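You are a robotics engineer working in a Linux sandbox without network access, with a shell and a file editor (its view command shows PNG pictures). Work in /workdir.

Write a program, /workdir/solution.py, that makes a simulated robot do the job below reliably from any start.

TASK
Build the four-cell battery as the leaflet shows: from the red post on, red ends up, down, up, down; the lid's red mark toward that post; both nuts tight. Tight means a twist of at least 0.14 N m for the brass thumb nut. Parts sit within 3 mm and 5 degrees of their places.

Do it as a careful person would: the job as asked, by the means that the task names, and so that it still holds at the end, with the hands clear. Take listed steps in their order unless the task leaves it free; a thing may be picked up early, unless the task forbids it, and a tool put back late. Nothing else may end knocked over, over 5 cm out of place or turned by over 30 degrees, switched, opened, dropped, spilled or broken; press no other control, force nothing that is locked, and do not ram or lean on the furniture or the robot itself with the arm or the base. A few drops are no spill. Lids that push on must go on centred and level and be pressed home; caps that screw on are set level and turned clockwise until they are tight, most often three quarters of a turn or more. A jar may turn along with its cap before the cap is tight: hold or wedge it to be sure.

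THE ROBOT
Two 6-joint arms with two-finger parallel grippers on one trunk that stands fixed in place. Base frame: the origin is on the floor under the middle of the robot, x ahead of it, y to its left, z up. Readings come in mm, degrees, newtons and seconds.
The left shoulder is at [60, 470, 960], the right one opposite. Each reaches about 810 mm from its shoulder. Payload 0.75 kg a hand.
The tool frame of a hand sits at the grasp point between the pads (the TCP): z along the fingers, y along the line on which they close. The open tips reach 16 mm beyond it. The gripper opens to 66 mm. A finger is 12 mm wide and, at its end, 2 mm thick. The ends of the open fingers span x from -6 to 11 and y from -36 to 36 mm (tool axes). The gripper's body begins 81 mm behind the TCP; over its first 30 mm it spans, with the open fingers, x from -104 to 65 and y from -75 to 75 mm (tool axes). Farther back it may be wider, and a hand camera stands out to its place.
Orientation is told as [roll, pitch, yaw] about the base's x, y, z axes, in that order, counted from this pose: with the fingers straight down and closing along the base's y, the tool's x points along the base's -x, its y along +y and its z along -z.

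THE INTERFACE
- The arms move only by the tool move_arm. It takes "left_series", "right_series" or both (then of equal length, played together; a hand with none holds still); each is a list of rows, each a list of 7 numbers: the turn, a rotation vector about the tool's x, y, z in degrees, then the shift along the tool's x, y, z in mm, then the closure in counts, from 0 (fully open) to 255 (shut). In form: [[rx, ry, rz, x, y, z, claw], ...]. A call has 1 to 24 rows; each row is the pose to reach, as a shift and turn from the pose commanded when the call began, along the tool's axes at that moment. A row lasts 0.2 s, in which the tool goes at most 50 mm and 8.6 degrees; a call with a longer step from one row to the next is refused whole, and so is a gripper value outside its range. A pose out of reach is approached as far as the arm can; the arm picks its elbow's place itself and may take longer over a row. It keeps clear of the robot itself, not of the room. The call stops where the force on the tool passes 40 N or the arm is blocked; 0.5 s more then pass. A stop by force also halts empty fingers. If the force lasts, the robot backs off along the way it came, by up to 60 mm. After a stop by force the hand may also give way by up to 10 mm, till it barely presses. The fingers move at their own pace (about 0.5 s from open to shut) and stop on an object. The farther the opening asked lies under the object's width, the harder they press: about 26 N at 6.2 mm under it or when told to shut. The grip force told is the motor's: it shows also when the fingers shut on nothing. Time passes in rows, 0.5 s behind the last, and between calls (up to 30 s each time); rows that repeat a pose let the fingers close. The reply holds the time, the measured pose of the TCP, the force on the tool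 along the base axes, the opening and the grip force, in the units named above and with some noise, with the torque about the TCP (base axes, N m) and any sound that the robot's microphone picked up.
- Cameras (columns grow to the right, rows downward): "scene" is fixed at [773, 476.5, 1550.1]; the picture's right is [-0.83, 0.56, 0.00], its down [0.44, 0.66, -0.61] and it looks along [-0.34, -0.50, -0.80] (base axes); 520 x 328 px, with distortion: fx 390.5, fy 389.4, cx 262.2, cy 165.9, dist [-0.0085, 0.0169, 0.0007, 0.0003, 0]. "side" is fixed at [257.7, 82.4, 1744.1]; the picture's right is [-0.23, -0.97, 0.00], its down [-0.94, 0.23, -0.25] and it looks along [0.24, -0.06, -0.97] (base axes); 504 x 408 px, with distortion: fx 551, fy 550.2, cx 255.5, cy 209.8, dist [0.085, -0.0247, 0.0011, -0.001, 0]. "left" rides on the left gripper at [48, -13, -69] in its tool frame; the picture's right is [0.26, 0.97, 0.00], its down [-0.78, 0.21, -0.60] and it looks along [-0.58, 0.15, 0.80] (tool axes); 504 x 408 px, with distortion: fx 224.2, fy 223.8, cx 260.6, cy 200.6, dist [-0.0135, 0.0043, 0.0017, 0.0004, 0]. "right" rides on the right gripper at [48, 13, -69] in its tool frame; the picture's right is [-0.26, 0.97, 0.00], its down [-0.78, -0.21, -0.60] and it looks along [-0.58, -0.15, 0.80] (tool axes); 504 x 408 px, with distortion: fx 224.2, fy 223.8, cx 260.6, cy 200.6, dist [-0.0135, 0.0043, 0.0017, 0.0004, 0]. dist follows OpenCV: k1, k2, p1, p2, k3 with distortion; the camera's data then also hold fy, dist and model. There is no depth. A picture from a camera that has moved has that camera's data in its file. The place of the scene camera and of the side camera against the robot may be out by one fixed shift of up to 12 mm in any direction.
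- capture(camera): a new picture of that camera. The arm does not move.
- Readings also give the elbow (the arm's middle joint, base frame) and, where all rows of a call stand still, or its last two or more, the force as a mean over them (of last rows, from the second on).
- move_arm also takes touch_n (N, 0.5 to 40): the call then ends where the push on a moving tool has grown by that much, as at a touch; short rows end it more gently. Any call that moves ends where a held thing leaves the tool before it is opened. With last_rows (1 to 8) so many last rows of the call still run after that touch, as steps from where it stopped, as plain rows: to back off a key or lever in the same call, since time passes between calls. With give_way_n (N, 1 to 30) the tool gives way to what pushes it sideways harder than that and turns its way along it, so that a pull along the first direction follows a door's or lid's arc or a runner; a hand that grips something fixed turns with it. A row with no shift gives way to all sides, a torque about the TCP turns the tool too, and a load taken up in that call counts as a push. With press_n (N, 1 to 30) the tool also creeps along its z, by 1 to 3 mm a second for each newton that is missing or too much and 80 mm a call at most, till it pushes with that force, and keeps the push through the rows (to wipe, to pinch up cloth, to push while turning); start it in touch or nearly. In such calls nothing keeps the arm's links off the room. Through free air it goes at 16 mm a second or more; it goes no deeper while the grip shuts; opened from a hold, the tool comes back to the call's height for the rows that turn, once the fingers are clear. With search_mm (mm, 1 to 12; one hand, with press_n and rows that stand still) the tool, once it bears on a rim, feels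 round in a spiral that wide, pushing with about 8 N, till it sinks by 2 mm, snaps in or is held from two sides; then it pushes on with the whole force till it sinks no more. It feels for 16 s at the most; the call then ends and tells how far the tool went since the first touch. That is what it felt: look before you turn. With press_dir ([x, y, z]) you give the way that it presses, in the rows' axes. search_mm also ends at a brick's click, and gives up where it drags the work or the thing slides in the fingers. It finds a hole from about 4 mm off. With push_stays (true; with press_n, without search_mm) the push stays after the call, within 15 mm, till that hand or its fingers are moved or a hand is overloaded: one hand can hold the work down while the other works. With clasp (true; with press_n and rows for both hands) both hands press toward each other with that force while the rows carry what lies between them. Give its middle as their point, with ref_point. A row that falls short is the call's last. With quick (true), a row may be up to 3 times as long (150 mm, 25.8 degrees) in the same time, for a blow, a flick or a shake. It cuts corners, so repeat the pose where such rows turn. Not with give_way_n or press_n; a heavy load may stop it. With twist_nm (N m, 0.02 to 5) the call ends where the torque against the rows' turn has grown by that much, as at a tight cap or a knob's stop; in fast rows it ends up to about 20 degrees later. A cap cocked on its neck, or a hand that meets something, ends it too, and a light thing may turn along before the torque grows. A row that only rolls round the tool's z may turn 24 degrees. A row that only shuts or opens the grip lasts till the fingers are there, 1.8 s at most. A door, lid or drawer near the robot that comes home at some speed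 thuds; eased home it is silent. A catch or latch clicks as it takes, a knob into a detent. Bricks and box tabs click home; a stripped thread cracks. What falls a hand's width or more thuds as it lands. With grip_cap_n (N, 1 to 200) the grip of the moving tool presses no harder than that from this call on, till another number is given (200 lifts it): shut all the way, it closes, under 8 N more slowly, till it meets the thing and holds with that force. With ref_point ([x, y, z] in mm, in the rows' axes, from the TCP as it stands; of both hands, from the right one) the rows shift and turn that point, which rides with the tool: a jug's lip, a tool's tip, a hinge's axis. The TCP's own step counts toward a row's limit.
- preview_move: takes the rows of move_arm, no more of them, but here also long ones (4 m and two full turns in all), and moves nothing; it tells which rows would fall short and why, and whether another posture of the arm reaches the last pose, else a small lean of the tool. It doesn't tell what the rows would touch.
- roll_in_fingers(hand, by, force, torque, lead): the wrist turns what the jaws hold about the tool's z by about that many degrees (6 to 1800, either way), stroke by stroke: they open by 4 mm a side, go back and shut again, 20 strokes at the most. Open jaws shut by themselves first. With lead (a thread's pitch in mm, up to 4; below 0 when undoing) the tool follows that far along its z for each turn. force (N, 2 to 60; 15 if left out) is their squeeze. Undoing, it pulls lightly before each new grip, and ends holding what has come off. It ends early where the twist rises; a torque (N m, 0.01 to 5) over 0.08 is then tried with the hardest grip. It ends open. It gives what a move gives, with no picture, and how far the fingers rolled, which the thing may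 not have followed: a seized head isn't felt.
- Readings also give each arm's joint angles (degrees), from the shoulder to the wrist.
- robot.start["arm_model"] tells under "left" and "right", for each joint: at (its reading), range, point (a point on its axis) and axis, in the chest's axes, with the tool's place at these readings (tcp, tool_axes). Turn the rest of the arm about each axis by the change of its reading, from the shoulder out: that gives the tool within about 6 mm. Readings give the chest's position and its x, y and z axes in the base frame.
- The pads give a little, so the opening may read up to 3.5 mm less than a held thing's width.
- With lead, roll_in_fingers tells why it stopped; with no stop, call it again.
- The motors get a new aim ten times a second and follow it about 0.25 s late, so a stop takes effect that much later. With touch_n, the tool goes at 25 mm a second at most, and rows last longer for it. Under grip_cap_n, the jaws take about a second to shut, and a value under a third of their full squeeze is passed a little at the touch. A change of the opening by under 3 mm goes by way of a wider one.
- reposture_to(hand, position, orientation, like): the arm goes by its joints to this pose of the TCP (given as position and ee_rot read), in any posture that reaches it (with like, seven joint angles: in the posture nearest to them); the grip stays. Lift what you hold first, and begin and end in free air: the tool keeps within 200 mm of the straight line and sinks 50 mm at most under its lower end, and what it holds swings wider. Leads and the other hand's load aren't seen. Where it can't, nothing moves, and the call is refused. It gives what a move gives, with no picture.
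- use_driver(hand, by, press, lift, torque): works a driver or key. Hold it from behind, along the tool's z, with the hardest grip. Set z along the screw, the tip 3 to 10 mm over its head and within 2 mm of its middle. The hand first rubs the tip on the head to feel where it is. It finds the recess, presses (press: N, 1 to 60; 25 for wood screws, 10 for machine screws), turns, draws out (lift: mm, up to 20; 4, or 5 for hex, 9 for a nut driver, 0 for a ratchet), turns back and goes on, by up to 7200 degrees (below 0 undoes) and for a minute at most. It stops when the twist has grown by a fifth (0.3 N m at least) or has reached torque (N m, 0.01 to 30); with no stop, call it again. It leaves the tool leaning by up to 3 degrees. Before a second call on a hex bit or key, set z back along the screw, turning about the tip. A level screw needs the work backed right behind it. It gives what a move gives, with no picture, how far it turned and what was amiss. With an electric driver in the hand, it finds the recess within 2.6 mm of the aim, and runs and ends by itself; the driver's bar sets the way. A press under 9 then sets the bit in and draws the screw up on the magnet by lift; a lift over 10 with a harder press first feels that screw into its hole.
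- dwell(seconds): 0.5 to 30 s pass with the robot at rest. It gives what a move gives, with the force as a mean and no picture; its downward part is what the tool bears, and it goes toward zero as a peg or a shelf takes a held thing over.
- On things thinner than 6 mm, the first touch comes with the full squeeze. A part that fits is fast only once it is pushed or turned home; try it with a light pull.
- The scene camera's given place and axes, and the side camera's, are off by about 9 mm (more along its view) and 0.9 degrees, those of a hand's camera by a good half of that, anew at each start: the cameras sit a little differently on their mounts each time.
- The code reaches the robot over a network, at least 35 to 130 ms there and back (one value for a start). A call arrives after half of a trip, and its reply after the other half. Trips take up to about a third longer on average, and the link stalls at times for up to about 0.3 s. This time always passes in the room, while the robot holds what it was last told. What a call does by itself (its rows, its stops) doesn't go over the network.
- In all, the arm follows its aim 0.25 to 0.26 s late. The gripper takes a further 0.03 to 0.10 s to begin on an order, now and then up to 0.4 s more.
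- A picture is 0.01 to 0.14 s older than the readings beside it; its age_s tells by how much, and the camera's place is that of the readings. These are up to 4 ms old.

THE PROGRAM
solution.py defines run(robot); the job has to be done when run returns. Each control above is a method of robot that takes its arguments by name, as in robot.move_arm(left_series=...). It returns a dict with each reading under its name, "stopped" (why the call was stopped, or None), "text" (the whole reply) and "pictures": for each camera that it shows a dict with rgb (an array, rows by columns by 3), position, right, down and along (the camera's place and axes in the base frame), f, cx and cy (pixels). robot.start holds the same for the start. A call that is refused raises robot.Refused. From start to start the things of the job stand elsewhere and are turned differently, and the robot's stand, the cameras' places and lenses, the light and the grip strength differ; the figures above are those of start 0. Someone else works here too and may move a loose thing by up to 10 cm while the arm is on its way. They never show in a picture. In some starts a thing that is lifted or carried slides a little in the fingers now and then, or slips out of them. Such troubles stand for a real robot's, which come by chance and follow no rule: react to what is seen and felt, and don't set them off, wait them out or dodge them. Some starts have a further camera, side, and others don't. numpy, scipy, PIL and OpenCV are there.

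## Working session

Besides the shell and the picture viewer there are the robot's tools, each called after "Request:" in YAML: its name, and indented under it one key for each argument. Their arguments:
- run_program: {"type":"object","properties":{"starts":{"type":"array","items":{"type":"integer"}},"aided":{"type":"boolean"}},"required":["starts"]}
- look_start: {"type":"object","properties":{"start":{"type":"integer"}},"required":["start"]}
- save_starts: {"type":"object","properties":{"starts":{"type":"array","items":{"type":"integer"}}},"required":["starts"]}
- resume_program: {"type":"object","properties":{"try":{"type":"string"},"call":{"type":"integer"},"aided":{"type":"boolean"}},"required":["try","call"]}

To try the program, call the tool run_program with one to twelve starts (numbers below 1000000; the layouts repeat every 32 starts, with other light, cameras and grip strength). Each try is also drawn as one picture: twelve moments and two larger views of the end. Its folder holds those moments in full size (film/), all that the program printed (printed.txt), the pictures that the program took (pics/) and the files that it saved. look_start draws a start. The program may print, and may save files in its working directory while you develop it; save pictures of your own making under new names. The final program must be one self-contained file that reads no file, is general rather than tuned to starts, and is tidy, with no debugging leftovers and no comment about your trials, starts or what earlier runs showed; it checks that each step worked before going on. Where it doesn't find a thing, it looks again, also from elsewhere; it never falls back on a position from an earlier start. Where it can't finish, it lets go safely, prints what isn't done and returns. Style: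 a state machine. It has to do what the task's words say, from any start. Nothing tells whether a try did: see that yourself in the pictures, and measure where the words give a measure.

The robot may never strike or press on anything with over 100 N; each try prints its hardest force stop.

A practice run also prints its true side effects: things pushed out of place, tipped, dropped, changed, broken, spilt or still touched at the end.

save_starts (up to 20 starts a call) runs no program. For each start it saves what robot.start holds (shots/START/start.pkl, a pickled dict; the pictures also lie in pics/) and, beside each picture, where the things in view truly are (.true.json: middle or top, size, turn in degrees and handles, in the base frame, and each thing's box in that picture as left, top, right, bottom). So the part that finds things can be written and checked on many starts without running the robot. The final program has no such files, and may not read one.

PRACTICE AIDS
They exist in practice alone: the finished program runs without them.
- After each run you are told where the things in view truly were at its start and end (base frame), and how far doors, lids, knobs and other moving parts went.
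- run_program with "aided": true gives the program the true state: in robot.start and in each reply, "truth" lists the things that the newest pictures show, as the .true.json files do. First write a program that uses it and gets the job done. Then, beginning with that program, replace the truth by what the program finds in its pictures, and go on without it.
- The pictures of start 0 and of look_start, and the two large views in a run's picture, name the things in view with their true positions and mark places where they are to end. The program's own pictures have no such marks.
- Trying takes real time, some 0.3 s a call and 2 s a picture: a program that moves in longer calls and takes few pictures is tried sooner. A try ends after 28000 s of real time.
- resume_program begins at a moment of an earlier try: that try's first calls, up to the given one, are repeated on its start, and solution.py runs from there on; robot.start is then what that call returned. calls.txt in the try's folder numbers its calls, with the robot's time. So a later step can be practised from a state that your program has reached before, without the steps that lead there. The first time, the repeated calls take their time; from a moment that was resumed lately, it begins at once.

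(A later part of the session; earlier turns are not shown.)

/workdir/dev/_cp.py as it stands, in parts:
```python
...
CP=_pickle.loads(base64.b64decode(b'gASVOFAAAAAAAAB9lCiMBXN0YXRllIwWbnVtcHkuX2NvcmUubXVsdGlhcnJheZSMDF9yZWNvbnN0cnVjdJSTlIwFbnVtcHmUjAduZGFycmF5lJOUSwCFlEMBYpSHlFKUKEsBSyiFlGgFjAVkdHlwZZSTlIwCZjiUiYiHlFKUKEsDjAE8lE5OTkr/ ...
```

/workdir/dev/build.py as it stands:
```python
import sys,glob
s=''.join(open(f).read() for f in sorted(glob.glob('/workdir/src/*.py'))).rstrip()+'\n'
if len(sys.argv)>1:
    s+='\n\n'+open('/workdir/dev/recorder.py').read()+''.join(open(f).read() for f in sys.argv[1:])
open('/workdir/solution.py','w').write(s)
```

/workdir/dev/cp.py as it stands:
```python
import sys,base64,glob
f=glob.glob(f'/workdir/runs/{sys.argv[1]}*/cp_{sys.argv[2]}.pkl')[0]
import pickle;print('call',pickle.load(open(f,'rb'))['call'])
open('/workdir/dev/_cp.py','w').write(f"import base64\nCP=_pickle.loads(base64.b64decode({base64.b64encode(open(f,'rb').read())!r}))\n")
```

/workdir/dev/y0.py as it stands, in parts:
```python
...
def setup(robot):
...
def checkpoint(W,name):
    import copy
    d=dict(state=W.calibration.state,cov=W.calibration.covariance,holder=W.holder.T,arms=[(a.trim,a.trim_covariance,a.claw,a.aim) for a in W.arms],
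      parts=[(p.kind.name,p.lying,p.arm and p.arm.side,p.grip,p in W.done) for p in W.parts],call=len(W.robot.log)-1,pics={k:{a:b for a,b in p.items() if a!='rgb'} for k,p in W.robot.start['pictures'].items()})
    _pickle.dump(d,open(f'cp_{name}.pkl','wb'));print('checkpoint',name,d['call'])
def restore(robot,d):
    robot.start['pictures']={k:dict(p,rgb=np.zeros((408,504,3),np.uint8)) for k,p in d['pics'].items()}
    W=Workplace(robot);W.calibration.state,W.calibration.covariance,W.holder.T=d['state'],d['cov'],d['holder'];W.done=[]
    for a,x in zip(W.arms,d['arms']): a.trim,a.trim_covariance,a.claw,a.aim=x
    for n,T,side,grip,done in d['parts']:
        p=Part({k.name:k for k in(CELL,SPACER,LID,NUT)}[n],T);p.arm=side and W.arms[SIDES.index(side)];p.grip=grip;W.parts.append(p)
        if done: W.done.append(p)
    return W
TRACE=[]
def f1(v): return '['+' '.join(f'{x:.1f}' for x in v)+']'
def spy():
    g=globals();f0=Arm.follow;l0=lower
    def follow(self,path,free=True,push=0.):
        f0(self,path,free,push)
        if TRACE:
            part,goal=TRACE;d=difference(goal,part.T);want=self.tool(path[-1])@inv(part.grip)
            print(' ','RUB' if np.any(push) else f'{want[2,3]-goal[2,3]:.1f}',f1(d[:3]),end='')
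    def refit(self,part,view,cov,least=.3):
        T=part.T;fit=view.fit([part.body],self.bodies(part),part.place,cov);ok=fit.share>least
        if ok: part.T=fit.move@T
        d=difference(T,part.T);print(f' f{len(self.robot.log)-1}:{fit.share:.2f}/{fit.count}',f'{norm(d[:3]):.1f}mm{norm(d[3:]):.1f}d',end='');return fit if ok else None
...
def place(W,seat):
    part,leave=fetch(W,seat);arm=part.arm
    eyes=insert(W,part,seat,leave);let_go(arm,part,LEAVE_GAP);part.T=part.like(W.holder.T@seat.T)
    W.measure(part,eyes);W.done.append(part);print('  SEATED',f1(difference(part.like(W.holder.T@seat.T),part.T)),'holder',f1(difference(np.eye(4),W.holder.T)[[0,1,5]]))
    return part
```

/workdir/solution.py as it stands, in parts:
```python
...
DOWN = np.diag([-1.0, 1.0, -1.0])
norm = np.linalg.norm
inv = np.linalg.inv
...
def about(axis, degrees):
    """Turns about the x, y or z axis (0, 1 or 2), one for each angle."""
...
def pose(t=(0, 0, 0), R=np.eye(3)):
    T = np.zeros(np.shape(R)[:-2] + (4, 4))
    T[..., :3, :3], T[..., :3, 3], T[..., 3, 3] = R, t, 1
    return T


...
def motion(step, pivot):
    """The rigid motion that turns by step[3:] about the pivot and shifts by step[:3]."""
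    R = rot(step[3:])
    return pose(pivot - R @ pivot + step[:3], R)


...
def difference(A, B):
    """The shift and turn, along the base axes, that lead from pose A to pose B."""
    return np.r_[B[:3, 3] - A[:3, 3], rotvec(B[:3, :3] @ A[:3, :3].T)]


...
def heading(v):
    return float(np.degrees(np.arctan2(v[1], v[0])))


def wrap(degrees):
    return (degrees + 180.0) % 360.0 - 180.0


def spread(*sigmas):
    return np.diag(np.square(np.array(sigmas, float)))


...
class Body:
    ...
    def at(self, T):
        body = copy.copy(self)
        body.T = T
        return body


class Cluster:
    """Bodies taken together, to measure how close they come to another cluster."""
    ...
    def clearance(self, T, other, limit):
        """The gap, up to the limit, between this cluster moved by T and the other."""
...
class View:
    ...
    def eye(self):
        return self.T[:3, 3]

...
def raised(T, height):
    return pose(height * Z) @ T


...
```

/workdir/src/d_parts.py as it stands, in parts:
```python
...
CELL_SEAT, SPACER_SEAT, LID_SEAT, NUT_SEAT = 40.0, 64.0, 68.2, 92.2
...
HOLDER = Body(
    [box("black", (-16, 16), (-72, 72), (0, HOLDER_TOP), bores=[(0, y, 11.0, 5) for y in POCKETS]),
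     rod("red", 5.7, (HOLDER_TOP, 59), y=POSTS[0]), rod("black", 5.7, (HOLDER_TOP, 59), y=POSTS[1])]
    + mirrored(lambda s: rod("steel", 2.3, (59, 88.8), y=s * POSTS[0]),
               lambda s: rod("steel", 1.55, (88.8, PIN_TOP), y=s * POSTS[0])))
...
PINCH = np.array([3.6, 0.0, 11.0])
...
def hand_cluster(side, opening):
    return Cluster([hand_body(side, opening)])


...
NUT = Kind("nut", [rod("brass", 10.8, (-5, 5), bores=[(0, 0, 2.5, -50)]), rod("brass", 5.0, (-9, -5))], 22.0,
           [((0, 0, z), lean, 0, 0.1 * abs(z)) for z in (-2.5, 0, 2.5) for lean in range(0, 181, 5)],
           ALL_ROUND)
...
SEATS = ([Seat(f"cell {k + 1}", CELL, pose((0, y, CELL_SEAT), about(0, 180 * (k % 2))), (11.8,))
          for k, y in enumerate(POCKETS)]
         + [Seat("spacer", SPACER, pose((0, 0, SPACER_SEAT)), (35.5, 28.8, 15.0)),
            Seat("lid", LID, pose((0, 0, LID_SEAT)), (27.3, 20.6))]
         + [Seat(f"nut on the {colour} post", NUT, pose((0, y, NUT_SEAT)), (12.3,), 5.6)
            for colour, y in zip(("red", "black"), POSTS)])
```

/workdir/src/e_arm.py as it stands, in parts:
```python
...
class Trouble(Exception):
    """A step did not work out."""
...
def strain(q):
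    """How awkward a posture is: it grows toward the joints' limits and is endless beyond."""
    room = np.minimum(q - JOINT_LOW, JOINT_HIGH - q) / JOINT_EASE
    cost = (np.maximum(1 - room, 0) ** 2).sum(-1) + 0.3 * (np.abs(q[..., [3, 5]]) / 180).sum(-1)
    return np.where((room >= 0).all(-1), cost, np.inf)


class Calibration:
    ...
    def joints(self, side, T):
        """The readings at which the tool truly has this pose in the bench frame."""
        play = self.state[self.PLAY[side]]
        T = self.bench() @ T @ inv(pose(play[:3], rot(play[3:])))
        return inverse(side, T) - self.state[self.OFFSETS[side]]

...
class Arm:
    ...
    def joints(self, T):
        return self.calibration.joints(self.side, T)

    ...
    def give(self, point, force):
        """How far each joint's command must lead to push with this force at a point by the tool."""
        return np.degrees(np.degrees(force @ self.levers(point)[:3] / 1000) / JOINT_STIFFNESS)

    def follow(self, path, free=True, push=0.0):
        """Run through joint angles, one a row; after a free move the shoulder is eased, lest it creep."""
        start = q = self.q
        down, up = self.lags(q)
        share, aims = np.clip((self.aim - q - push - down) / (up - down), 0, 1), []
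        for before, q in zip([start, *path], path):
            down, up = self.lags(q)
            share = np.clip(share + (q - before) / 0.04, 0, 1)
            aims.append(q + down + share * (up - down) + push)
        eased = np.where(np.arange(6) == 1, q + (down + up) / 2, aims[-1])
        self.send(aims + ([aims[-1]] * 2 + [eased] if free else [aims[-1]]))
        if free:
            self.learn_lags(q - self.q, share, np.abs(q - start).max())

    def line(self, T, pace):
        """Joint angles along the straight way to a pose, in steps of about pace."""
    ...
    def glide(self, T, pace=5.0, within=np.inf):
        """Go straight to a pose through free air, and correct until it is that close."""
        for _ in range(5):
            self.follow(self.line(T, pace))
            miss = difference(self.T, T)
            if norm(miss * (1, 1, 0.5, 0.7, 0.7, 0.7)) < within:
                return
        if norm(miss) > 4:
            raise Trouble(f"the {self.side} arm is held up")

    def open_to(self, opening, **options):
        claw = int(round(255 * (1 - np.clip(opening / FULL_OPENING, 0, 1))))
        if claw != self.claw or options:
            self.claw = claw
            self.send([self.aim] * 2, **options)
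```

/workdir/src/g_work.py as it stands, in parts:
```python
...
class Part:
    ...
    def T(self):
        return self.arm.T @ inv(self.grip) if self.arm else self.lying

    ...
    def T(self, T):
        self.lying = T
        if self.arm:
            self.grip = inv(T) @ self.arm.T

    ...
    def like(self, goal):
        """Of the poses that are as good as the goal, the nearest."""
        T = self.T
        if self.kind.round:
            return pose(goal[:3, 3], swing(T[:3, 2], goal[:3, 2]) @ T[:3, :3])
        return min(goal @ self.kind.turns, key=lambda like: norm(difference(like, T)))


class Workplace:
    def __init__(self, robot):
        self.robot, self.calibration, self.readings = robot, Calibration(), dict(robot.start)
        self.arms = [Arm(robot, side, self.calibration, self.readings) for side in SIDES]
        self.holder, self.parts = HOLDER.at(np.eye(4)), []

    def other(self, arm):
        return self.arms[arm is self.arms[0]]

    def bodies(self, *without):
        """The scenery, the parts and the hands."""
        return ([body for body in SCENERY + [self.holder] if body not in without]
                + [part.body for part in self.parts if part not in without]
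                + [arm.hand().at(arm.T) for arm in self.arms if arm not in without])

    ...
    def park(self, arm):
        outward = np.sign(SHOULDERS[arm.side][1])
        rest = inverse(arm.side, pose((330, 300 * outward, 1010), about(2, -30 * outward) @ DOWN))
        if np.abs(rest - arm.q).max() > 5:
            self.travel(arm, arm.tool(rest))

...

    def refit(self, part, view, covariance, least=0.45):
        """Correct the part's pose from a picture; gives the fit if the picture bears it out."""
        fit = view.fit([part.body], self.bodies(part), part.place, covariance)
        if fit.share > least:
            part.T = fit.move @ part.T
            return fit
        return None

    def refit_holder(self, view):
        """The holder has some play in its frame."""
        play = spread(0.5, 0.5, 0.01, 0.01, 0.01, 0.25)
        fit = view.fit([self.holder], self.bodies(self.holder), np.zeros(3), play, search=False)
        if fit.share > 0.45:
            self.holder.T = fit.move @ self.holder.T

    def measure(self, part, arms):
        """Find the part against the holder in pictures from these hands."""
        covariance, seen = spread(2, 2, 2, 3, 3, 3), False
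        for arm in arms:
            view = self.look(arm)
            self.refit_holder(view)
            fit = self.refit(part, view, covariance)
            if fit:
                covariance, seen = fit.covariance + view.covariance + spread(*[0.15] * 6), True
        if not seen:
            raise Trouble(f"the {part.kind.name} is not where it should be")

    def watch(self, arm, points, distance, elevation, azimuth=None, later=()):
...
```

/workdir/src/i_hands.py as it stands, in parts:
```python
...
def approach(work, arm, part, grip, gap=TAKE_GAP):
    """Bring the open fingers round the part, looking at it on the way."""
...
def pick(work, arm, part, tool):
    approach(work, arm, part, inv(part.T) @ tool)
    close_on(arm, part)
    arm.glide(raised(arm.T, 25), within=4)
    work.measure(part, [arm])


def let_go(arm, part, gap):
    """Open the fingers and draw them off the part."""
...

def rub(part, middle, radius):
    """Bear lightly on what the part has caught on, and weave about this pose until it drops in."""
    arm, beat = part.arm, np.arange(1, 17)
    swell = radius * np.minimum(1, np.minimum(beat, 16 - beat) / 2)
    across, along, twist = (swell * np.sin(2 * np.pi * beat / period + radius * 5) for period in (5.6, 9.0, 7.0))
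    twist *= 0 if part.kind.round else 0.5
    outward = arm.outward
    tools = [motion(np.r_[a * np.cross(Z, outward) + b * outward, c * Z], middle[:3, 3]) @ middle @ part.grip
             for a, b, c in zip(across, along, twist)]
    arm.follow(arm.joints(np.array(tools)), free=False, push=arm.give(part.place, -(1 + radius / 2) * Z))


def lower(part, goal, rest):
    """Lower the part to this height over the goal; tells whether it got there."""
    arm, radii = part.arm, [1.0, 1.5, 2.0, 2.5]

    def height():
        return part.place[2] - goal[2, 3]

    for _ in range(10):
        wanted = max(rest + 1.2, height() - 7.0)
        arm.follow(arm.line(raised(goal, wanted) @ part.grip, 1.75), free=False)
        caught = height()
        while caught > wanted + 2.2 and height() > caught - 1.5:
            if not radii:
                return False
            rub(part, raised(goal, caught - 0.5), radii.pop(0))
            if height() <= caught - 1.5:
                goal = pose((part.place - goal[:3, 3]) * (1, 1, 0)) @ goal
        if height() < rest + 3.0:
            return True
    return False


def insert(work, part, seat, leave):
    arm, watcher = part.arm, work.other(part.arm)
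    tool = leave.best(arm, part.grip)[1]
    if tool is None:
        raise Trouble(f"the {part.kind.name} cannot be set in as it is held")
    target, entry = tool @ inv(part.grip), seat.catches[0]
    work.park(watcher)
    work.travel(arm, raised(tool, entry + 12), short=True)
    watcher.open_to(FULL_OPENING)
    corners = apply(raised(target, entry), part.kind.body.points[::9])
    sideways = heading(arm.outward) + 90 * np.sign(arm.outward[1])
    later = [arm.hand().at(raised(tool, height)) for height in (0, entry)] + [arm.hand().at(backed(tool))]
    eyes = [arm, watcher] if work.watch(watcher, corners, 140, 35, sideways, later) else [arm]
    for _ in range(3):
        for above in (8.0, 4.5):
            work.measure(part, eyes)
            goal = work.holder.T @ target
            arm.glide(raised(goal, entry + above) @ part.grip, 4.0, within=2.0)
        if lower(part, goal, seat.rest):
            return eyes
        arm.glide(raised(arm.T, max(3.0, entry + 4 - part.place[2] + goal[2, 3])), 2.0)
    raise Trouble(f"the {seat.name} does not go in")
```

```bash
cd /workdir; python3 - <<'E'
p='src/i_hands.py';s=open(p).read()
a=s.index("def rub(");b=s.index("def insert(")
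s=s[:a]+'''def rub(part, middle, radius):
    """Bear lightly on what the part has caught on, and weave about this pose so that it drops in."""
    arm, beat = part.arm, np.arange(1, 17)
    swell = radius * np.minimum(1, np.minimum(beat, 16 - beat) / 2)
    across, along, twist = (swell * np.sin(2 * np.pi * beat / period + radius * 5) for period in (5.6, 9.0, 7.0))
    twist *= 0 if part.kind.round else 0.5
    outward = arm.outward
    tools = [motion(np.r_[a * np.cross(Z, outward) + b * outward, c * Z], middle[:3, 3]) @ middle @ part.grip
             for a, b, c in zip(across, along, twist)]
    arm.follow(arm.joints(np.array(tools)), free=False, push=arm.give(part.place, -(0.5 + radius / 3) * Z))


def lower(part, goal, rest):
    """Lower the part to this height over the goal; tells whether it got there."""
    arm, radii, lowest = part.arm, [1.0, 1.5, 1.2, 2.0, 1.5, 2.5], rest + 0.8

    def height():
        return part.place[2] - goal[2, 3]

    for _ in range(20):
        before = height()
        wanted = max(lowest, before - 6.0)
        arm.follow(arm.line(raised(goal, wanted) @ part.grip, 1.75), free=False)
        if height() < rest + 2.5:
            return True
        if wanted == lowest > rest - 3:
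            lowest -= 2.0
        elif height() > before - 1.5:
            if not radii:
                break
            rub(part, raised(goal, height() - 2.0), radii.pop(0))
    return False


'''+s[b:]
s=s.replace("""    work.measure(part, [arm])


def let_go""","""    work.measure(part, [arm])


def let_go""")
s=s.replace("""            work.measure(part, eyes)
""","""            if not work.measure(part, eyes):
                raise Trouble(f"the {part.kind.name} is not in the hand as it should be")
""")
s+='''class Stroke:
    """The longest turn that a hand can give a nut about its post, from one azimuth down to another."""

    LONGEST, STEP, GAP = 180, 5, 10.0

    def __init__(self, arms, place, obstacles):
        obstacles, azimuths = Cluster(obstacles), np.arange(0, 360, self.STEP)
        best = -np.inf
        for arm, lean, side in itertools.product(arms, np.arange(0, 61, 2.5), (90, -90)):
            grip = pose(1.0 * Z, about(0, -lean) @ about(2, side) @ DOWN) @ pose(0.5 * Z - PINCH)
            tools = pose(place, about(2, azimuths)) @ grip
            q = arm.joints(tools)
            strains = strain(q)
            good = (strains < 1.3) & (q[:, 2] > 50) & (np.abs(q - np.roll(q, 1, 0)).max(1) < 25)
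            if good.sum() * self.STEP <= best:
                continue
            hand = hand_cluster(arm.side, NUT.width + self.GAP)
            good[good] = [hand.clearance(T, obstacles, 3) >= 2 for T in tools[good]]
            for low in np.flatnonzero(good):
                count = np.argmin(np.r_[np.roll(good, -low)[:self.LONGEST // self.STEP + 1], False])
                length = self.STEP * (count - 1)
                merit = length * (1 - 0.3 * np.roll(strains, -low)[:count].mean()) - 0.1 * lean
                if merit > max(best, 15):
                    best, self.arm, self.grip, self.low, self.high = merit, arm, grip, azimuths[low], azimuths[low] + length
        if best < 0:
            raise Trouble("no hand can turn the nut")
        self.place = place

    def tool(self, azimuth):
        return pose(self.place, about(2, azimuth)) @ self.grip

    def azimuth(self):
        middle = (self.low + self.high) / 2
        return middle + wrap(heading(self.arm.T[:3, 1]) - heading(self.tool(middle)[:3, 1]))

    def path(self, goal, step):
        start = self.azimuth()
        return self.tool(np.linspace(start, goal, int(abs(goal - start) / step) + 2)[1:])

    def regrip(self, azimuth):
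        arm = self.arm
        arm.open_to(NUT.width + self.GAP)
        arm.follow(arm.joints(self.path(azimuth, 7.0)))
        if norm(difference(arm.T, self.tool(azimuth))[:3]) > 1.6:
            arm.glide(self.tool(azimuth), within=1.5)
        arm.open_to(0)
        if not -3.5 < arm.opening - NUT.width < 1.5:
            raise Trouble(f"the fingers closed to {arm.opening} mm, not on the nut")

    def turn(self, step, twist):
        """Turn clockwise to the end of the stroke; tells whether the twist has stopped the hand."""
        arm = self.arm
        level = (arm.T @ inv(self.grip))[2, 3] - self.place[2]
        try:
            arm.follow(arm.joints(raised(self.path(self.low, step), level)), free=False,
                       push=arm.give(self.place, -1.2 * Z), twist_nm=twist)
        except Trouble:
            if "torque" not in arm.readings["stopped"]:
                raise
        return bool(arm.readings["stopped"])
'''
open(p,'w').write(s)
p='src/e_arm.py';s=open(p).read()
s=s.replace("def follow(self, path, free=True, push=0.0):","def follow(self, path, free=True, push=0.0, **options):").replace("if free else [aims[-1]]))","if free else [aims[-1]]), **options)")
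s=s.replace("        if norm(miss) > 4:","        if norm(miss * (1, 1, 0.5, 1, 1, 1)) > 4:")
open(p,'w').write(s)
p='src/g_work.py';s=open(p).read()
s=s.replace('''        if not seen:
            raise Trouble(f"the {part.kind.name} is not where it should be")
''','''        return seen
''').replace('"""Find the part against the holder in pictures from these hands."""','"""Find the part against the holder in pictures from these hands; tells whether they show it."""').replace("least=0.45):","least=0.35):")
s=s.replace('''        """The holder has some play in its frame."""
        play = spread(0.5, 0.5, 0.01, 0.01, 0.01, 0.25)
        fit = view.fit([self.holder], self.bodies(self.holder), np.zeros(3), play, search=False)
        if fit.share > 0.45:
            self.holder.T = fit.move @ self.holder.T
''','''        """The holder has some play in its frame, and takes along what is seated on it."""
        play = spread(0.5, 0.5, 0.01, 0.01, 0.01, 0.25)
        pack = [self.holder] + [part.body for part in self.seated.values()]
        fit = view.fit(pack, self.bodies(self.holder, *self.seated.values()), np.zeros(3), play, search=False)
        if fit.share > 0.4:
            for thing in [self.holder, *self.seated.values()]:
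                thing.T = fit.move @ thing.T
''').replace("self.holder, self.parts = HOLDER.at(np.eye(4)), []","self.holder, self.parts, self.seated = HOLDER.at(np.eye(4)), [], {}")
open(p,'w').write(s)
p='dev/y0.py';s=open(p).read()
s=s.replace("def follow(self,path,free=True,push=0.):\n        f0(self,path,free,push)","def follow(self,path,free=True,push=0.,**o):\n        f0(self,path,free,push,**o)").replace("least=.3)","least=.35)")
s=s.replace("W.done.append(part);print","W.done.append(part);W.seated.update({seat:part} if seat.kind is not NUT else {});print").replace("part.T=part.like(W.holder.T@seat.T)\n","part.T=part.like(W.holder.T@raised(seat.T,seat.rest))\n")
s=s.replace("        if done: W.done.append(p)\n","        if done: W.done.append(p)\n        if done and p.kind is not NUT: W.seated[min(SEATS,key=lambda s:norm(s.T[:3,3]-p.place))]=p\n")
open(p,'w').write(s)
p='src/d_parts.py';s=open(p).read()
s=s.replace("(12.3,), 5.6)","(12.3,), 4.7)")
open(p,'w').write(s)
E
cat > dev/y3.py <<'E'
def tr(W,tag=''):
    r=W.robot.capture(camera='scene');T=[t for t in r['truth'] if 'brass' in t['name'] and t['centre'][2]>800 or 'holder' in t['name']]
    print(tag,'T',[(t['centre'],t['yaw'],t['tilt']) for t in T])
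def rundown(W,part,seat):
    S=Stroke(W.arms,(W.holder.T@seat.T)[:3,3],W.bodies(part,*W.arms));arm=S.arm;print('stroke',arm.side,lean(S.tool(S.high)),S.low,S.high)
    W.park(W.other(arm));part.T=pose(part.place,about(2,S.high));approach(W,arm,part,S.grip,S.GAP);total=0
    S.place=part.place.copy();print(' nut',f1(S.place))
    while total<2800:
        S.regrip(S.high);d0=difference(S.tool(S.high),arm.T)[:3];stop=S.turn(7.,.12);d=S.high-S.azimuth();total+=d;S.place[2]=max(S.place[2]-d*.8/360,NUT_SEAT)
        print(f' {total:.0f}',f1(d0),f1(difference(S.tool(S.azimuth()),arm.T)[:3]),end='')
        if stop: break
    tr(W,'\nstop');part.T=pose(S.place);let_go(arm,part,S.GAP);W.measure(part,[arm]);print(' nut',f1(part.place))
def main(robot):
    spy();W=setup(robot)
    for seat in SEATS[:6]+SEATS[:5:-1]:
        part=place(W,seat)
        for a in W.arms: W.park(a)
        checkpoint(W,seat.name.replace(' ',''))
        if seat.kind is NUT: break
    rundown(W,part,seat);checkpoint(W,'down')
E
python3 dev/build.py dev/y0.py dev/y3.py; python3 -c "import ast;ast.parse(open('solution.py').read())"
```

```text
(no output)
```

Request:
run_program:
  starts: [1,6,19,24]
  aided: true

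```text
start 1: the program ran to its end; ended at 880 s after 388 calls; force stops 0; side effects: none; picture: runs/027_start1/film.png
truly, at the start (base frame, mm): teal cell middle [440.0, 150.0, 769.0], turned 0.0 degrees; teal cell middle [440.0, 45.0, 769.0], turned 0.0 degrees; teal cell middle [500.0, 150.0, 769.0], turned 0.0 degrees; teal cell middle [500.0, 45.0, 769.0], turned 0.0 degrees; white spacer middle [440.0, -275.0, 763.0], turned -90.0 degrees; grey contact lid middle [510.0, -275.0, 774.0], turned -90.0 degrees; brass thumb nut middle [423.0, -101.0, 766.0], turned 73.0 degrees; brass thumb nut middle [374.0, -28.0, 757.0], turned 163.0 degrees; roll stick middle [495.0, 302.0, 816.0], turned to -0.0 degrees (shut -25.0, open 25.0); cell holder middle [485.0, -90.0, 807.0], turned -90.0 degrees; transmitter power button middle [495.0, 350.0, 792.0], slid to -0.0 (shut 0.0, open 2.0); cream pack board middle [475.0, -90.0, 758.0], turned -90.0 degrees; radio transmitter middle [518.0, 350.0, 771.0], turned -90.0 degrees; throttle stick middle [483.0, 398.0, 813.0], turned to -25.0 degrees (shut -25.0, open 25.0); arming switch middle [550.0, 418.0, 806.0], turned to -25.0 degrees (shut -25.0, open 25.0); cell leaflet middle [655.0, -60.0, 883.0], turned -90.0 degrees
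truly, at the end (base frame, mm): teal cell middle [485.0, -127.0, 799.0], turned -179.0 degrees; teal cell middle [485.0, -78.0, 799.0], turned -91.0 degrees; teal cell middle [485.0, -102.0, 799.0], turned -90.0 degrees; teal cell middle [486.0, -54.0, 799.0], turned 54.0 degrees; white spacer middle [485.0, -90.0, 823.0], turned -90.0 degrees; grey contact lid middle [485.0, -90.0, 842.0], turned -91.0 degrees; brass thumb nut middle [484.0, -152.0, 849.0], turned 88.0 degrees; brass thumb nut middle [374.0, -28.0, 757.0], turned 163.0 degrees; cell holder middle [485.0, -90.0, 807.0], turned -90.0 degrees; cream pack board middle [475.0, -90.0, 758.0], turned -90.0 degrees; cell leaflet middle [655.0, -60.0, 883.0], turned -90.0 degrees; roll stick middle [495.0, 302.0, 816.0], turned to -0.0 degrees (shut -25.0, open 25.0); throttle stick middle [483.0, 398.0, 813.0], turned to -25.0 degrees (shut -25.0, open 25.0); transmitter power button middle [495.0, 350.0, 792.0], slid to -0.0 (shut 0.0, open 2.0); radio transmitter middle [518.0, 350.0, 771.0], turned -90.0 degrees; arming switch middle [550.0, 418.0, 806.0], turned to -25.0 degrees (shut -25.0, open 25.0)
truly, parts that move: roll stick turns from -25 (shut) to 25 (open) degrees: -0 at the start, -0 to -0 on the way, -0 at the end; transmitter power button slides from 0 (shut) to 2 (open) mm: -0 at the start, -0 to -0 on the way, -0 at the end; throttle stick turns from -25 (shut) to 25 (open) degrees: -25 at the start, -25 to -25 on the way, -25 at the end; arming switch turns from -25 (shut) to 25 (open) degrees: -25 at the start, -25 to -25 on the way, -25 at the end; tare button slides from 0 (shut) to 2 (open) mm: -0 at the start, -0 to -0 on the way, -0 at the end; motor bell turns from 0 (shut) to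 360 (open) degrees: 0 at the start, 0 to 0 on the way, 0 at the end; pliers handle turns from 0 (shut) to 35 (open) degrees: 0 at the start, 0 to 0 on the way, 0 at the end
calls 388 cpu 142

start 6: the program ran to its end; ended at 990 s after 427 calls; force stops 0; side effects: none; picture: runs/027_start6/film.png
truly, at the start (base frame, mm): teal cell middle [490.0, 300.0, 769.0], turned 0.0 degrees; teal cell middle [490.0, 195.0, 769.0], turned 0.0 degrees; teal cell middle [550.0, 300.0, 769.0], turned 0.0 degrees; teal cell middle [550.0, 195.0, 769.0], turned 0.0 degrees; white spacer middle [490.0, -125.0, 763.0], turned -90.0 degrees; grey contact lid middle [560.0, -125.0, 774.0], turned -90.0 degrees; brass thumb nut middle [484.0, 75.0, 766.0], turned -119.0 degrees; brass thumb nut middle [439.0, -113.0, 757.0], turned 67.0 degrees; cell holder middle [535.0, 60.0, 807.0], turned -90.0 degrees; cream pack board middle [525.0, 60.0, 758.0], turned -90.0 degrees; cell leaflet middle [705.0, 90.0, 883.0], turned -90.0 degrees; roll stick middle [545.0, 452.0, 816.0], turned to -0.0 degrees (shut -25.0, open 25.0); transmitter power button middle [545.0, 500.0, 792.0], slid to -0.0 (shut 0.0, open 2.0)
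truly, at the end (base frame, mm): teal cell middle [535.0, 23.0, 799.0], turned -9.0 degrees; teal cell middle [535.0, 72.0, 799.0], turned -94.0 degrees; teal cell middle [535.0, 47.0, 799.0], turned -90.0 degrees; teal cell middle [535.0, 96.0, 799.0], turned -97.0 degrees; white spacer middle [535.0, 59.0, 823.0], turned -90.0 degrees; grey contact lid middle [534.0, 60.0, 842.0], turned -91.0 degrees; brass thumb nut middle [534.0, -1.0, 849.0], turned 171.0 degrees; brass thumb nut middle [439.0, -113.0, 757.0], turned 67.0 degrees; cell holder middle [535.0, 60.0, 807.0], turned -91.0 degrees; cream pack board middle [525.0, 60.0, 758.0], turned -90.0 degrees; cell leaflet middle [705.0, 90.0, 883.0], turned -90.0 degrees; motor bell middle [836.0, -129.0, 925.0], turned to 0.0 degrees (shut 0.0, open 360.0); red propeller nut middle [836.0, -129.0, 947.0], turned -90.0 degrees; long-nose pliers middle [845.0, -155.0, 759.0], turned -85.0 degrees; pliers handle middle [862.0, -139.0, 759.0], turned to 0.0 degrees (shut 0.0, open 35.0); blue spudger middle [902.0, -93.0, 757.0], turned -106.0 degrees
truly, parts that move: roll stick turns from -25 (shut) to 25 (open) degrees: -0 at the start, -0 to -0 on the way, -0 at the end; transmitter power button slides from 0 (shut) to 2 (open) mm: -0 at the start, -0 to -0 on the way, -0 at the end; throttle stick turns from -25 (shut) to 25 (open) degrees: -25 at the start, -25 to -25 on the way, -25 at the end; arming switch turns from -25 (shut) to 25 (open) degrees: -25 at the start, -25 to -25 on the way, -25 at the end; motor bell turns from 0 (shut) to 360 (open) degrees: 0 at the start, 0 to 0 on the way, 0 at the end; tare button slides from 0 (shut) to 2 (open) mm: -0 at the start, -0 to -0 on the way, -0 at the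 end; pliers handle turns from 0 (shut) to 35 (open) degrees: 0 at the start, 0 to 0 on the way, 0 at the end
calls 427 cpu 124

start 19: the program ran to its end; ended at 1069 s after 465 calls; force stops 0; side effects: none; picture: runs/027_start19/film.png
truly, at the start (base frame, mm): teal cell middle [490.0, 250.0, 769.0], turned 0.0 degrees; teal cell middle [490.0, 145.0, 769.0], turned 0.0 degrees; teal cell middle [550.0, 250.0, 769.0], turned 0.0 degrees; teal cell middle [550.0, 145.0, 769.0], turned 0.0 degrees; white spacer middle [490.0, -175.0, 763.0], turned -90.0 degrees; grey contact lid middle [560.0, -175.0, 774.0], turned -90.0 degrees; brass thumb nut middle [473.0, 24.0, 766.0], turned 52.0 degrees; brass thumb nut middle [453.0, 107.0, 766.0], turned 144.0 degrees; roll stick middle [545.0, 402.0, 816.0], turned to -0.0 degrees (shut -25.0, open 25.0); cell holder middle [535.0, 10.0, 807.0], turned -90.0 degrees; cream pack board middle [525.0, 10.0, 758.0], turned -90.0 degrees; transmitter power button middle [545.0, 450.0, 792.0], slid to -0.0 (shut 0.0, open 2.0); radio transmitter middle [567.0, 450.0, 771.0], turned -90.0 degrees; cell leaflet middle [705.0, 40.0, 883.0], turned -90.0 degrees
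truly, at the end (base frame, mm): teal cell middle [535.0, -27.0, 799.0], turned 165.0 degrees; teal cell middle [534.0, 22.0, 799.0], turned -90.0 degrees; teal cell middle [535.0, -2.0, 799.0], turned -106.0 degrees; teal cell middle [535.0, 46.0, 799.0], turned 158.0 degrees; white spacer middle [534.0, 10.0, 823.0], turned -90.0 degrees; grey contact lid middle [535.0, 10.0, 842.0], turned -90.0 degrees; brass thumb nut middle [535.0, -51.0, 849.0], turned 4.0 degrees; brass thumb nut middle [453.0, 107.0, 766.0], turned 144.0 degrees; cell holder middle [535.0, 10.0, 807.0], turned -90.0 degrees; cream pack board middle [525.0, 10.0, 758.0], turned -90.0 degrees; cell leaflet middle [705.0, 40.0, 883.0], turned -90.0 degrees; roll stick middle [545.0, 402.0, 816.0], turned to -0.0 degrees (shut -25.0, open 25.0); motor bell middle [836.0, -179.0, 925.0], turned to 0.0 degrees (shut 0.0, open 360.0); red propeller nut middle [836.0, -179.0, 947.0], turned -90.0 degrees; transmitter power button middle [545.0, 450.0, 792.0], slid to -0.0 (shut 0.0, open 2.0); throttle stick middle [533.0, 498.0, 813.0], turned to -25.0 degrees (shut -25.0, open 25.0)
truly, parts that move: roll stick turns from -25 (shut) to 25 (open) degrees: -0 at the start, -0 to -0 on the way, -0 at the end; transmitter power button slides from 0 (shut) to 2 (open) mm: -0 at the start, -0 to -0 on the way, -0 at the end; tare button slides from 0 (shut) to 2 (open) mm: -0 at the start, -0 to -0 on the way, -0 at the end; top parts cabinet drawer slides from 0 (shut) to 315 (open) mm: 0 at the start, 0 to 0 on the way, 0 at the end; motor bell turns from 0 (shut) to 360 (open) degrees: 0 at the start, 0 to 0 on the way, 0 at the end; throttle stick turns from -25 (shut) to 25 (open) degrees: -25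 at the start, -25 to -25 on the way, -25 at the end; arming switch turns from -25 (shut) to 25 (open) degrees: -25 at the start, -25 to -25 on the way, -25 at the end; pliers handle turns from 0 (shut) to 35 (open) degrees: 0 at the start, 0 to 0 on the way, 0 at the end
calls 465 cpu 143

start 24: the program ran to its end; ended at 420 s after 174 calls; force stops 0; side effects: none; picture: runs/027_start24/film.png
truly, at the start (base frame, mm): teal cell middle [440.0, 250.0, 769.0], turned 0.0 degrees; teal cell middle [440.0, 145.0, 769.0], turned 0.0 degrees; teal cell middle [500.0, 250.0, 769.0], turned 0.0 degrees; teal cell middle [500.0, 145.0, 769.0], turned 0.0 degrees; white spacer middle [440.0, -175.0, 763.0], turned -90.0 degrees; grey contact lid middle [510.0, -175.0, 774.0], turned -90.0 degrees; brass thumb nut middle [389.0, 223.0, 757.0], turned -160.0 degrees; brass thumb nut middle [388.0, -99.0, 757.0], turned 41.0 degrees; roll stick middle [495.0, 402.0, 816.0], turned to -0.0 degrees (shut -25.0, open 25.0); throttle stick middle [483.0, 498.0, 813.0], turned to -25.0 degrees (shut -25.0, open 25.0); transmitter power button middle [495.0, 450.0, 792.0], slid to -0.0 (shut 0.0, open 2.0); cell holder middle [485.0, 10.0, 807.0], turned -90.0 degrees; radio transmitter middle [517.0, 450.0, 771.0], turned -90.0 degrees; cream pack board middle [475.0, 10.0, 758.0], turned -90.0 degrees; arming switch middle [550.0, 519.0, 806.0], turned to -25.0 degrees (shut -25.0, open 25.0); cell leaflet middle [665.0, 116.0, 883.0], turned -89.0 degrees
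truly, at the end (base frame, mm): teal cell middle [486.0, -26.0, 799.0], turned 180.0 degrees; teal cell middle [485.0, 23.0, 799.0], turned -90.0 degrees; teal cell middle [485.0, -1.0, 799.0], turned -90.0 degrees; teal cell middle [486.0, 47.0, 799.0], turned 9.0 degrees; white spacer middle [423.0, -132.0, 763.0], turned -90.0 degrees; grey contact lid middle [510.0, -175.0, 774.0], turned -90.0 degrees; brass thumb nut middle [389.0, 223.0, 757.0], turned -160.0 degrees; brass thumb nut middle [388.0, -99.0, 757.0], turned 41.0 degrees; cell holder middle [485.0, 10.0, 807.0], turned -90.0 degrees; cream pack board middle [475.0, 10.0, 758.0], turned -90.0 degrees; roll stick middle [495.0, 402.0, 816.0], turned to -0.0 degrees (shut -25.0, open 25.0); transmitter power button middle [495.0, 450.0, 792.0], slid to -0.0 (shut 0.0, open 2.0); throttle stick middle [483.0, 498.0, 813.0], turned to -25.0 degrees (shut -25.0, open 25.0); radio transmitter middle [517.0, 450.0, 771.0], turned -90.0 degrees; long-nose pliers middle [795.0, -205.0, 759.0], turned -85.0 degrees; motor bell middle [786.0, -179.0, 925.0], turned to 0.0 degrees (shut 0.0, open 360.0)
truly, parts that move: roll stick turns from -25 (shut) to 25 (open) degrees: -0 at the start, -0 to -0 on the way, -0 at the end; throttle stick turns from -25 (shut) to 25 (open) degrees: -25 at the start, -25 to -25 on the way, -25 at the end; transmitter power button slides from 0 (shut) to 2 (open) mm: -0 at the start, -0 to -0 on the way, -0 at the end; arming switch turns from -25 (shut) to 25 (open) degrees: -25 at the start, -25 to -25 on the way, -25 at the end; motor bell turns from 0 (shut) to 360 (open) degrees: 0 at the start, 0 to 0 on the way, 0 at the end; pliers handle turns from 0 (shut) to 35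 (open) degrees: 0 at the start, 0 to 0 on the way, 0 at the end
^^^^^^^^^^^^^^^^^^^^^^^^^^^^^^
  File "solution.py", line 1215, in approach
    raise Trouble(f"the {part.kind.name} is not where it was seen")
<run_path>.Trouble: the spacer is not where it was seen

calls 174 cpu 103
```

```bash
cd /workdir; for d in runs/027_*; do echo "#### $d"; grep -E "LOWER|stroke|stop|Trouble|Error| nut \[" $d/out.txt | cut -c1-330; done
```

```text
#### runs/027_start1
  LOWER [-0.6 1.0 17.8 -0.0 -0.3 0.1] 44@-98 right  11.8 [-0.0 0.7 12.1]  6.1 [-1.3 -0.5 5.2]  0.8 [0.5 -0.0 0.9]
  LOWER [-0.8 -0.2 15.7 0.2 0.2 0.2] 60@90 left  9.7 [-1.2 0.8 6.3]  0.8 [-0.9 0.7 0.1]
  LOWER [-0.5 -1.2 15.1 -0.1 0.1 0.2] 20@-90 right  9.1 [0.1 -0.4 9.2]  3.2 [0.3 0.5 5.1]  0.8 [0.4 0.6 2.6]  -1.2 [0.2 0.2 0.6]
  LOWER [-1.2 0.2 14.8 -0.3 0.2 0.2] 21@-86 right  8.8 [0.5 0.1 9.9]  3.9 [0.9 0.2 5.2]  0.8 [0.3 0.4 1.7]
  LOWER [1.3 -0.3 42.6 0.1 -0.3 -0.1] 0@179 right  36.6 [-0.2 -1.2 35.8]  29.8 [0.8 0.6 33.7]  27.7 [-0.2 -0.2 27.7]  21.7 [-0.5 -0.1 21.8]  15.8 [-0.3 -0.3 16.4]  10.4 [0.0 -0.4 12.0]  6.0 [0.1 0.1 7.0]  1.0 [-0.3 -0.5 1.8]
  LOWER [0.9 -0.6 32.2 -0.0 -0.1 -0.2] 5@-102 right  26.2 [1.2 -0.8 27.6]  21.6 [1.2 0.2 23.4]  17.4 [1.3 0.9 22.7]  RUB [-0.1 -0.6 20.6]  14.6 [0.8 -0.1 13.4]  7.4 [1.1 0.3 10.2]  4.2 [-0.2 -0.2 4.4]  0.8 [-0.0 0.3 0.6]
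  LOWER [1.3 0.9 17.5 0.3 -0.2 -0.0] 1@162 right  11.5 [-0.1 0.1 10.1]  5.5 [0.0 0.2 5.9]
stroke right 0@-180 220 400
 f302:0.48/28 0.7mm0.0d f304:0.38/24 0.1mm0.0d nut [0.6 -60.2 96.7]
stop T [([485.0, -151.0, 849.0], 88.0, 0), ([485.0, -90.0, 807.0], -90.0, 0)]
 f388:0.50/31 1.3mm0.9d nut [-0.0 -61.3 92.6]
#### runs/027_start19
  LOWER [0.5 1.2 17.5 0.3 -0.1 0.2] 41@-112 right  11.5 [-0.7 -0.2 10.1]  4.1 [-0.4 -0.5 2.8]  0.8 [-0.7 0.0 -0.1]
  LOWER [-0.0 0.3 15.7 0.3 0.1 -0.3] 56@89 left  9.7 [-0.0 0.4 9.9]  3.9 [0.1 0.4 3.7]  0.8 [0.1 0.7 -0.0]
  LOWER [0.5 0.3 17.8 0.1 -0.2 -0.1] 30@100 left  11.8 [0.4 -0.2 12.3]  6.3 [1.7 -1.8 16.4]  RUB [1.3 -0.2 17.4]  11.4 [2.7 -1.5 19.6]  RUB [1.1 0.7 14.5]  8.5 [1.1 -1.8 12.7]  6.7 [0.6 -2.6 11.1]  5.1 [0.6 -3.4 10.7]  RUB [-0.7 -1.9 9.8]  3.8 [-0.3 -3.0 7.0]  1.0 [0.4 -3.4 10.7]  RUB [-1.0 -2.0 9.3]  3.3 [1.6 -3.1 12.3]  RUB [-
  LOWER [-1.1 -0.3 14.5 -0.2 0.2 0.1] 31@-106 right  8.5 [0.3 0.6 9.3]  3.3 [0.7 0.8 5.5]  0.8 [0.8 1.1 3.2]  -1.2 [0.8 1.0 1.1]
  LOWER [0.4 -0.1 38.3 -0.1 -0.0 -0.1] 50@-89 right  32.3 [-0.2 -0.2 30.1]  24.1 [0.4 0.5 25.9]  19.9 [1.9 0.6 25.9]  RUB [-1.3 -0.9 16.4]  10.4 [-0.5 -0.4 9.3]  3.3 [-0.3 -0.2 1.9]
  LOWER [0.4 0.4 34.2 0.2 0.0 -0.0] 40@-90 right  28.2 [-0.0 -0.6 26.9]  20.9 [-0.8 -1.0 17.0]  11.0 [-1.4 -0.9 9.2]  3.2 [0.0 -0.1 0.7]
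  LOWER [0.6 -0.3 17.8 0.2 -0.1 -0.1] 32@-149 right  11.8 [-0.9 -1.1 10.2]  5.5 [-1.1 -0.4 5.2]
stroke right 38@-85 75 185
 f355:0.53/33 0.5mm0.1d f359:0.60/37 0.0mm0.0d nut [0.1 -61.7 96.8]
stop T [([533.0, -51.0, 850.0], 3.0, 1), ([534.0, 10.0, 807.0], -90.0, 1)]
 f465:0.47/27 0.9mm0.1d nut [-0.8 -61.7 91.9]
#### runs/027_start24
  LOWER [1.2 -0.0 19.1 0.3 -0.1 0.0] 77@-165 left  13.1 [0.4 1.4 12.1]  6.1 [-0.7 -1.6 5.2]  0.8 [-0.4 -1.2 0.4]
  LOWER [-0.2 -0.0 16.8 0.2 0.0 -0.1] 56@89 left  10.8 [0.6 0.3 10.6]  4.6 [-0.2 0.6 2.3]
  LOWER [-0.3 0.0 16.5 0.2 0.1 0.1] 58@90 left  10.5 [-0.9 0.3 11.5]  5.5 [0.6 -0.4 5.3]  0.8 [-0.1 0.1 0.5]
  LOWER [0.3 -0.5 17.7 -0.0 0.3 -0.1] 24@-92 right  11.7 [1.4 0.2 11.9]  5.9 [0.1 0.9 4.0]  0.8 [0.2 0.8 1.9]
    raise Trouble(f"the {part.kind.name} is not where it was seen")
<run_path>.Trouble: the spacer is not where it was seen
#### runs/027_start6
  LOWER [-0.2 -1.1 14.8 0.4 0.0 -0.2] 76@90 left  8.8 [0.2 -0.2 9.8]  3.8 [-0.2 0.1 5.7]  0.8 [-0.6 0.5 1.1]
  LOWER [0.5 0.5 16.7 0.1 0.2 0.0] 55@89 left  10.7 [-0.4 0.4 10.1]  4.1 [-0.9 0.2 2.0]
  LOWER [-0.4 0.1 17.1 0.1 0.1 -0.2] 59@90 left  11.1 [-1.3 0.6 11.3]  5.3 [-0.3 -0.4 6.7]  0.8 [-0.6 -0.2 0.3]
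  LOWER [0.2 0.6 14.2 -0.0 0.0 0.0] 42@-98 right  8.2 [-0.7 0.4 10.1]  4.1 [-0.2 0.8 8.1]  2.1 [0.5 0.7 5.8]  0.8 [0.7 1.2 5.4]  -0.6 [0.4 1.2 4.9]  RUB [0.2 1.1 7.8]  1.8 [0.4 1.0 7.2]  RUB [-0.7 -0.1 5.4]  -0.6 [1.5 1.1 6.5]  RUB [-0.2 0.5 4.2]  -1.2 [1.1 1.1 2.5]
  LOWER [1.0 0.0 37.2 -0.3 0.2 -0.2] 50@-90 right  31.2 [1.6 0.2 35.0]  29.0 [0.8 0.4 29.1]  23.1 [0.7 0.5 25.4]  19.4 [0.5 0.3 20.7]  14.7 [1.0 0.6 16.5]  10.5 [0.5 0.2 10.4]  4.4 [1.2 0.6 7.0]  1.0 [0.9 0.7 3.7]  0.8 [0.5 0.8 4.1]  -1.2 [1.2 0.6 1.1]
  LOWER [-0.3 0.0 32.9 -0.0 0.1 0.3] 50@-90 right  26.9 [-0.6 -0.5 23.2]  17.2 [1.0 -0.2 20.8]  14.8 [1.8 0.5 18.7]  12.7 [1.9 0.6 19.0]  RUB [-1.4 -1.3 11.2]  5.2 [-0.4 -1.4 0.9]
  LOWER [0.6 -1.2 16.9 -0.1 -0.1 -0.1] 30@140 left  10.9 [0.8 1.4 9.7]  5.5 [1.3 0.1 7.9]  3.5 [1.1 0.2 6.9]
stroke left 48@180 0 90
 f297:0.58/33 0.3mm0.1d f300:0.68/41 0.2mm0.1d nut [-1.1 -60.9 96.8]
stop T [([534.0, -1.0, 849.0], 171.0, 0), ([535.0, 60.0, 807.0], -91.0, 0)]
 f427:0.73/40 0.9mm1.5d nut [-0.9 -60.1 92.0]
```

```bash
cd /workdir; grep -A2 stroke runs/027_start1/out.txt | tail -1 | cut -c1-700; grep -A2 stroke runs/027_start6/out.txt | tail -1 | cut -c1-1100; python3 dev/cp.py 027_start1 down
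cat > dev/n5.py <<'E'
def tr(W,tag=''):
    r=W.robot.capture(camera='scene');T=[t for t in r['truth'] if 'brass' in t['name'] and t['centre'][2]>800 or 'holder' in t['name']]
    print(tag,'T',[(t['centre'],t['yaw'],t['tilt']) for t in T])
def main(robot):
    spy();W=restore(robot,CP);part=[p for p in W.parts if p.kind is NUT and p.place[2]>50][0]
    S=Stroke(W.arms,(W.holder.T@SEATS[7].T)[:3,3],W.bodies(part,*W.arms));arm=S.arm;S.high=S.azimuth();S.low=S.high-40
    arm.glide(S.tool(S.high),within=1.2);tr(W)
    for by,tq in [(60,.06),(60,.1),(60,.14),(60,.14),(60,.18),(60,.22),(90,.3),(90,.4),(-300,.4),(400,.14),(90,.14),(90,.2)]:
        r=robot.robot.roll_in_fingers(hand=arm.side,by=by,torque=tq,lead=.8*np.sign(by),force=30);W.readings.update(r)
        print(by,tq,r['stopped'],'|',[l for l in r['text'].split('\n') if not l.startswith(('left_','right_','chest'))],r['right_opening'],end=' ');tr(W)
E
python3 dev/build.py dev/y0.py dev/_cp.py dev/n5.py
```

```text
 180 [0.3 0.4 1.3] [-0.2 -0.4 1.4] 360 [-0.3 0.7 0.7] [-0.4 -0.3 0.5] 539 [-0.4 0.3 1.2] [-0.7 -0.8 0.9] 719 [-0.3 -0.5 -1.0] [-1.0 0.5 -0.8] 898 [0.6 0.3 0.8] [-0.2 -0.2 0.6] 1078 [-1.0 -0.2 -0.9] [-0.7 0.2 -1.0] 1258 [-0.2 -0.6 -0.3] [-0.8 0.6 -0.3] 1437 [0.7 -1.1 0.5] [-1.2 0.4 0.6] 1617 [-0.3 -0.2 -2.1] [0.3 -0.1 -2.1] 1797 [0.3 -0.1 1.0] [-0.0 -0.5 1.0] 1977 [0.9 0.1 1.0] [0.3 -1.2 0.9] 2156 [0.2 -0.2 1.3] [-0.2 -0.9 0.8] 2162 [-0.3 -0.5 -0.8] [-1.0 -0.4 -0.8]
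 90 [0.9 0.4 -0.7] [1.2 -0.1 -0.6] 179 [0.9 0.6 -0.7] [2.5 1.8 -0.4] 268 [0.3 0.3 1.0] [1.0 0.5 1.1] 358 [0.4 0.4 0.2] [1.1 0.7 0.4] 447 [-0.2 0.6 0.4] [1.4 1.0 0.3] 536 [0.3 0.6 0.8] [0.9 0.9 0.8] 626 [-0.1 0.4 -1.3] [1.0 1.2 -1.5] 715 [-0.6 0.3 0.1] [1.4 1.5 0.0] 804 [0.1 -0.2 1.1] [1.6 0.8 1.0] 893 [0.1 0.1 -1.3] [1.0 -0.0 -1.3] 983 [0.3 0.0 -0.4] [1.0 0.5 -0.6] 1072 [1.8 0.0 0.8] [0.9 -0.1 0.9] 1161 [-0.1 0.7 -0.2] [1.3 0.6 -0.4] 1250 [0.4 0.6 1.1] [2.3 0.7 1.4] 1339 [0.3 0.2 0.6] [1.2 0.8 0.6] 1429 [1.2 0.2 0.9] [-0.3 -0.5 1.3] 1518 [-0.9 0.1 0.1] [2.0 1.4 0.1] 1607 [0.9 -0.0 -0.0] [-0.4 -0.6 0.0] 1697 [-0.7 0.5 0.6] [1.0 0.6 0.3] 1786 [0.2 -0.2 0.8] [1.2 0.5 0.9] 1875 [-0.6 -0.5 0.4] [0.5 0.6 0.2] 1964 [0.2 -0.2 -1.4] [0.5 0.3 -1.4] 2053 [0.8 -0.2 2.0] [1.6 1.2 2.2] 2142 [-0.3 0.1 0.6] [1.4 0.5 0.5] 2231 [0.3 0.2 -1.9] [1.4 1.0 -2.0] 2319 [-0.3 0.3 -1.0] [0.5 0.3 -1.8] 2408 [0.6 -0.1 0.6] [0.7 0.6 0.3]
call 465
```

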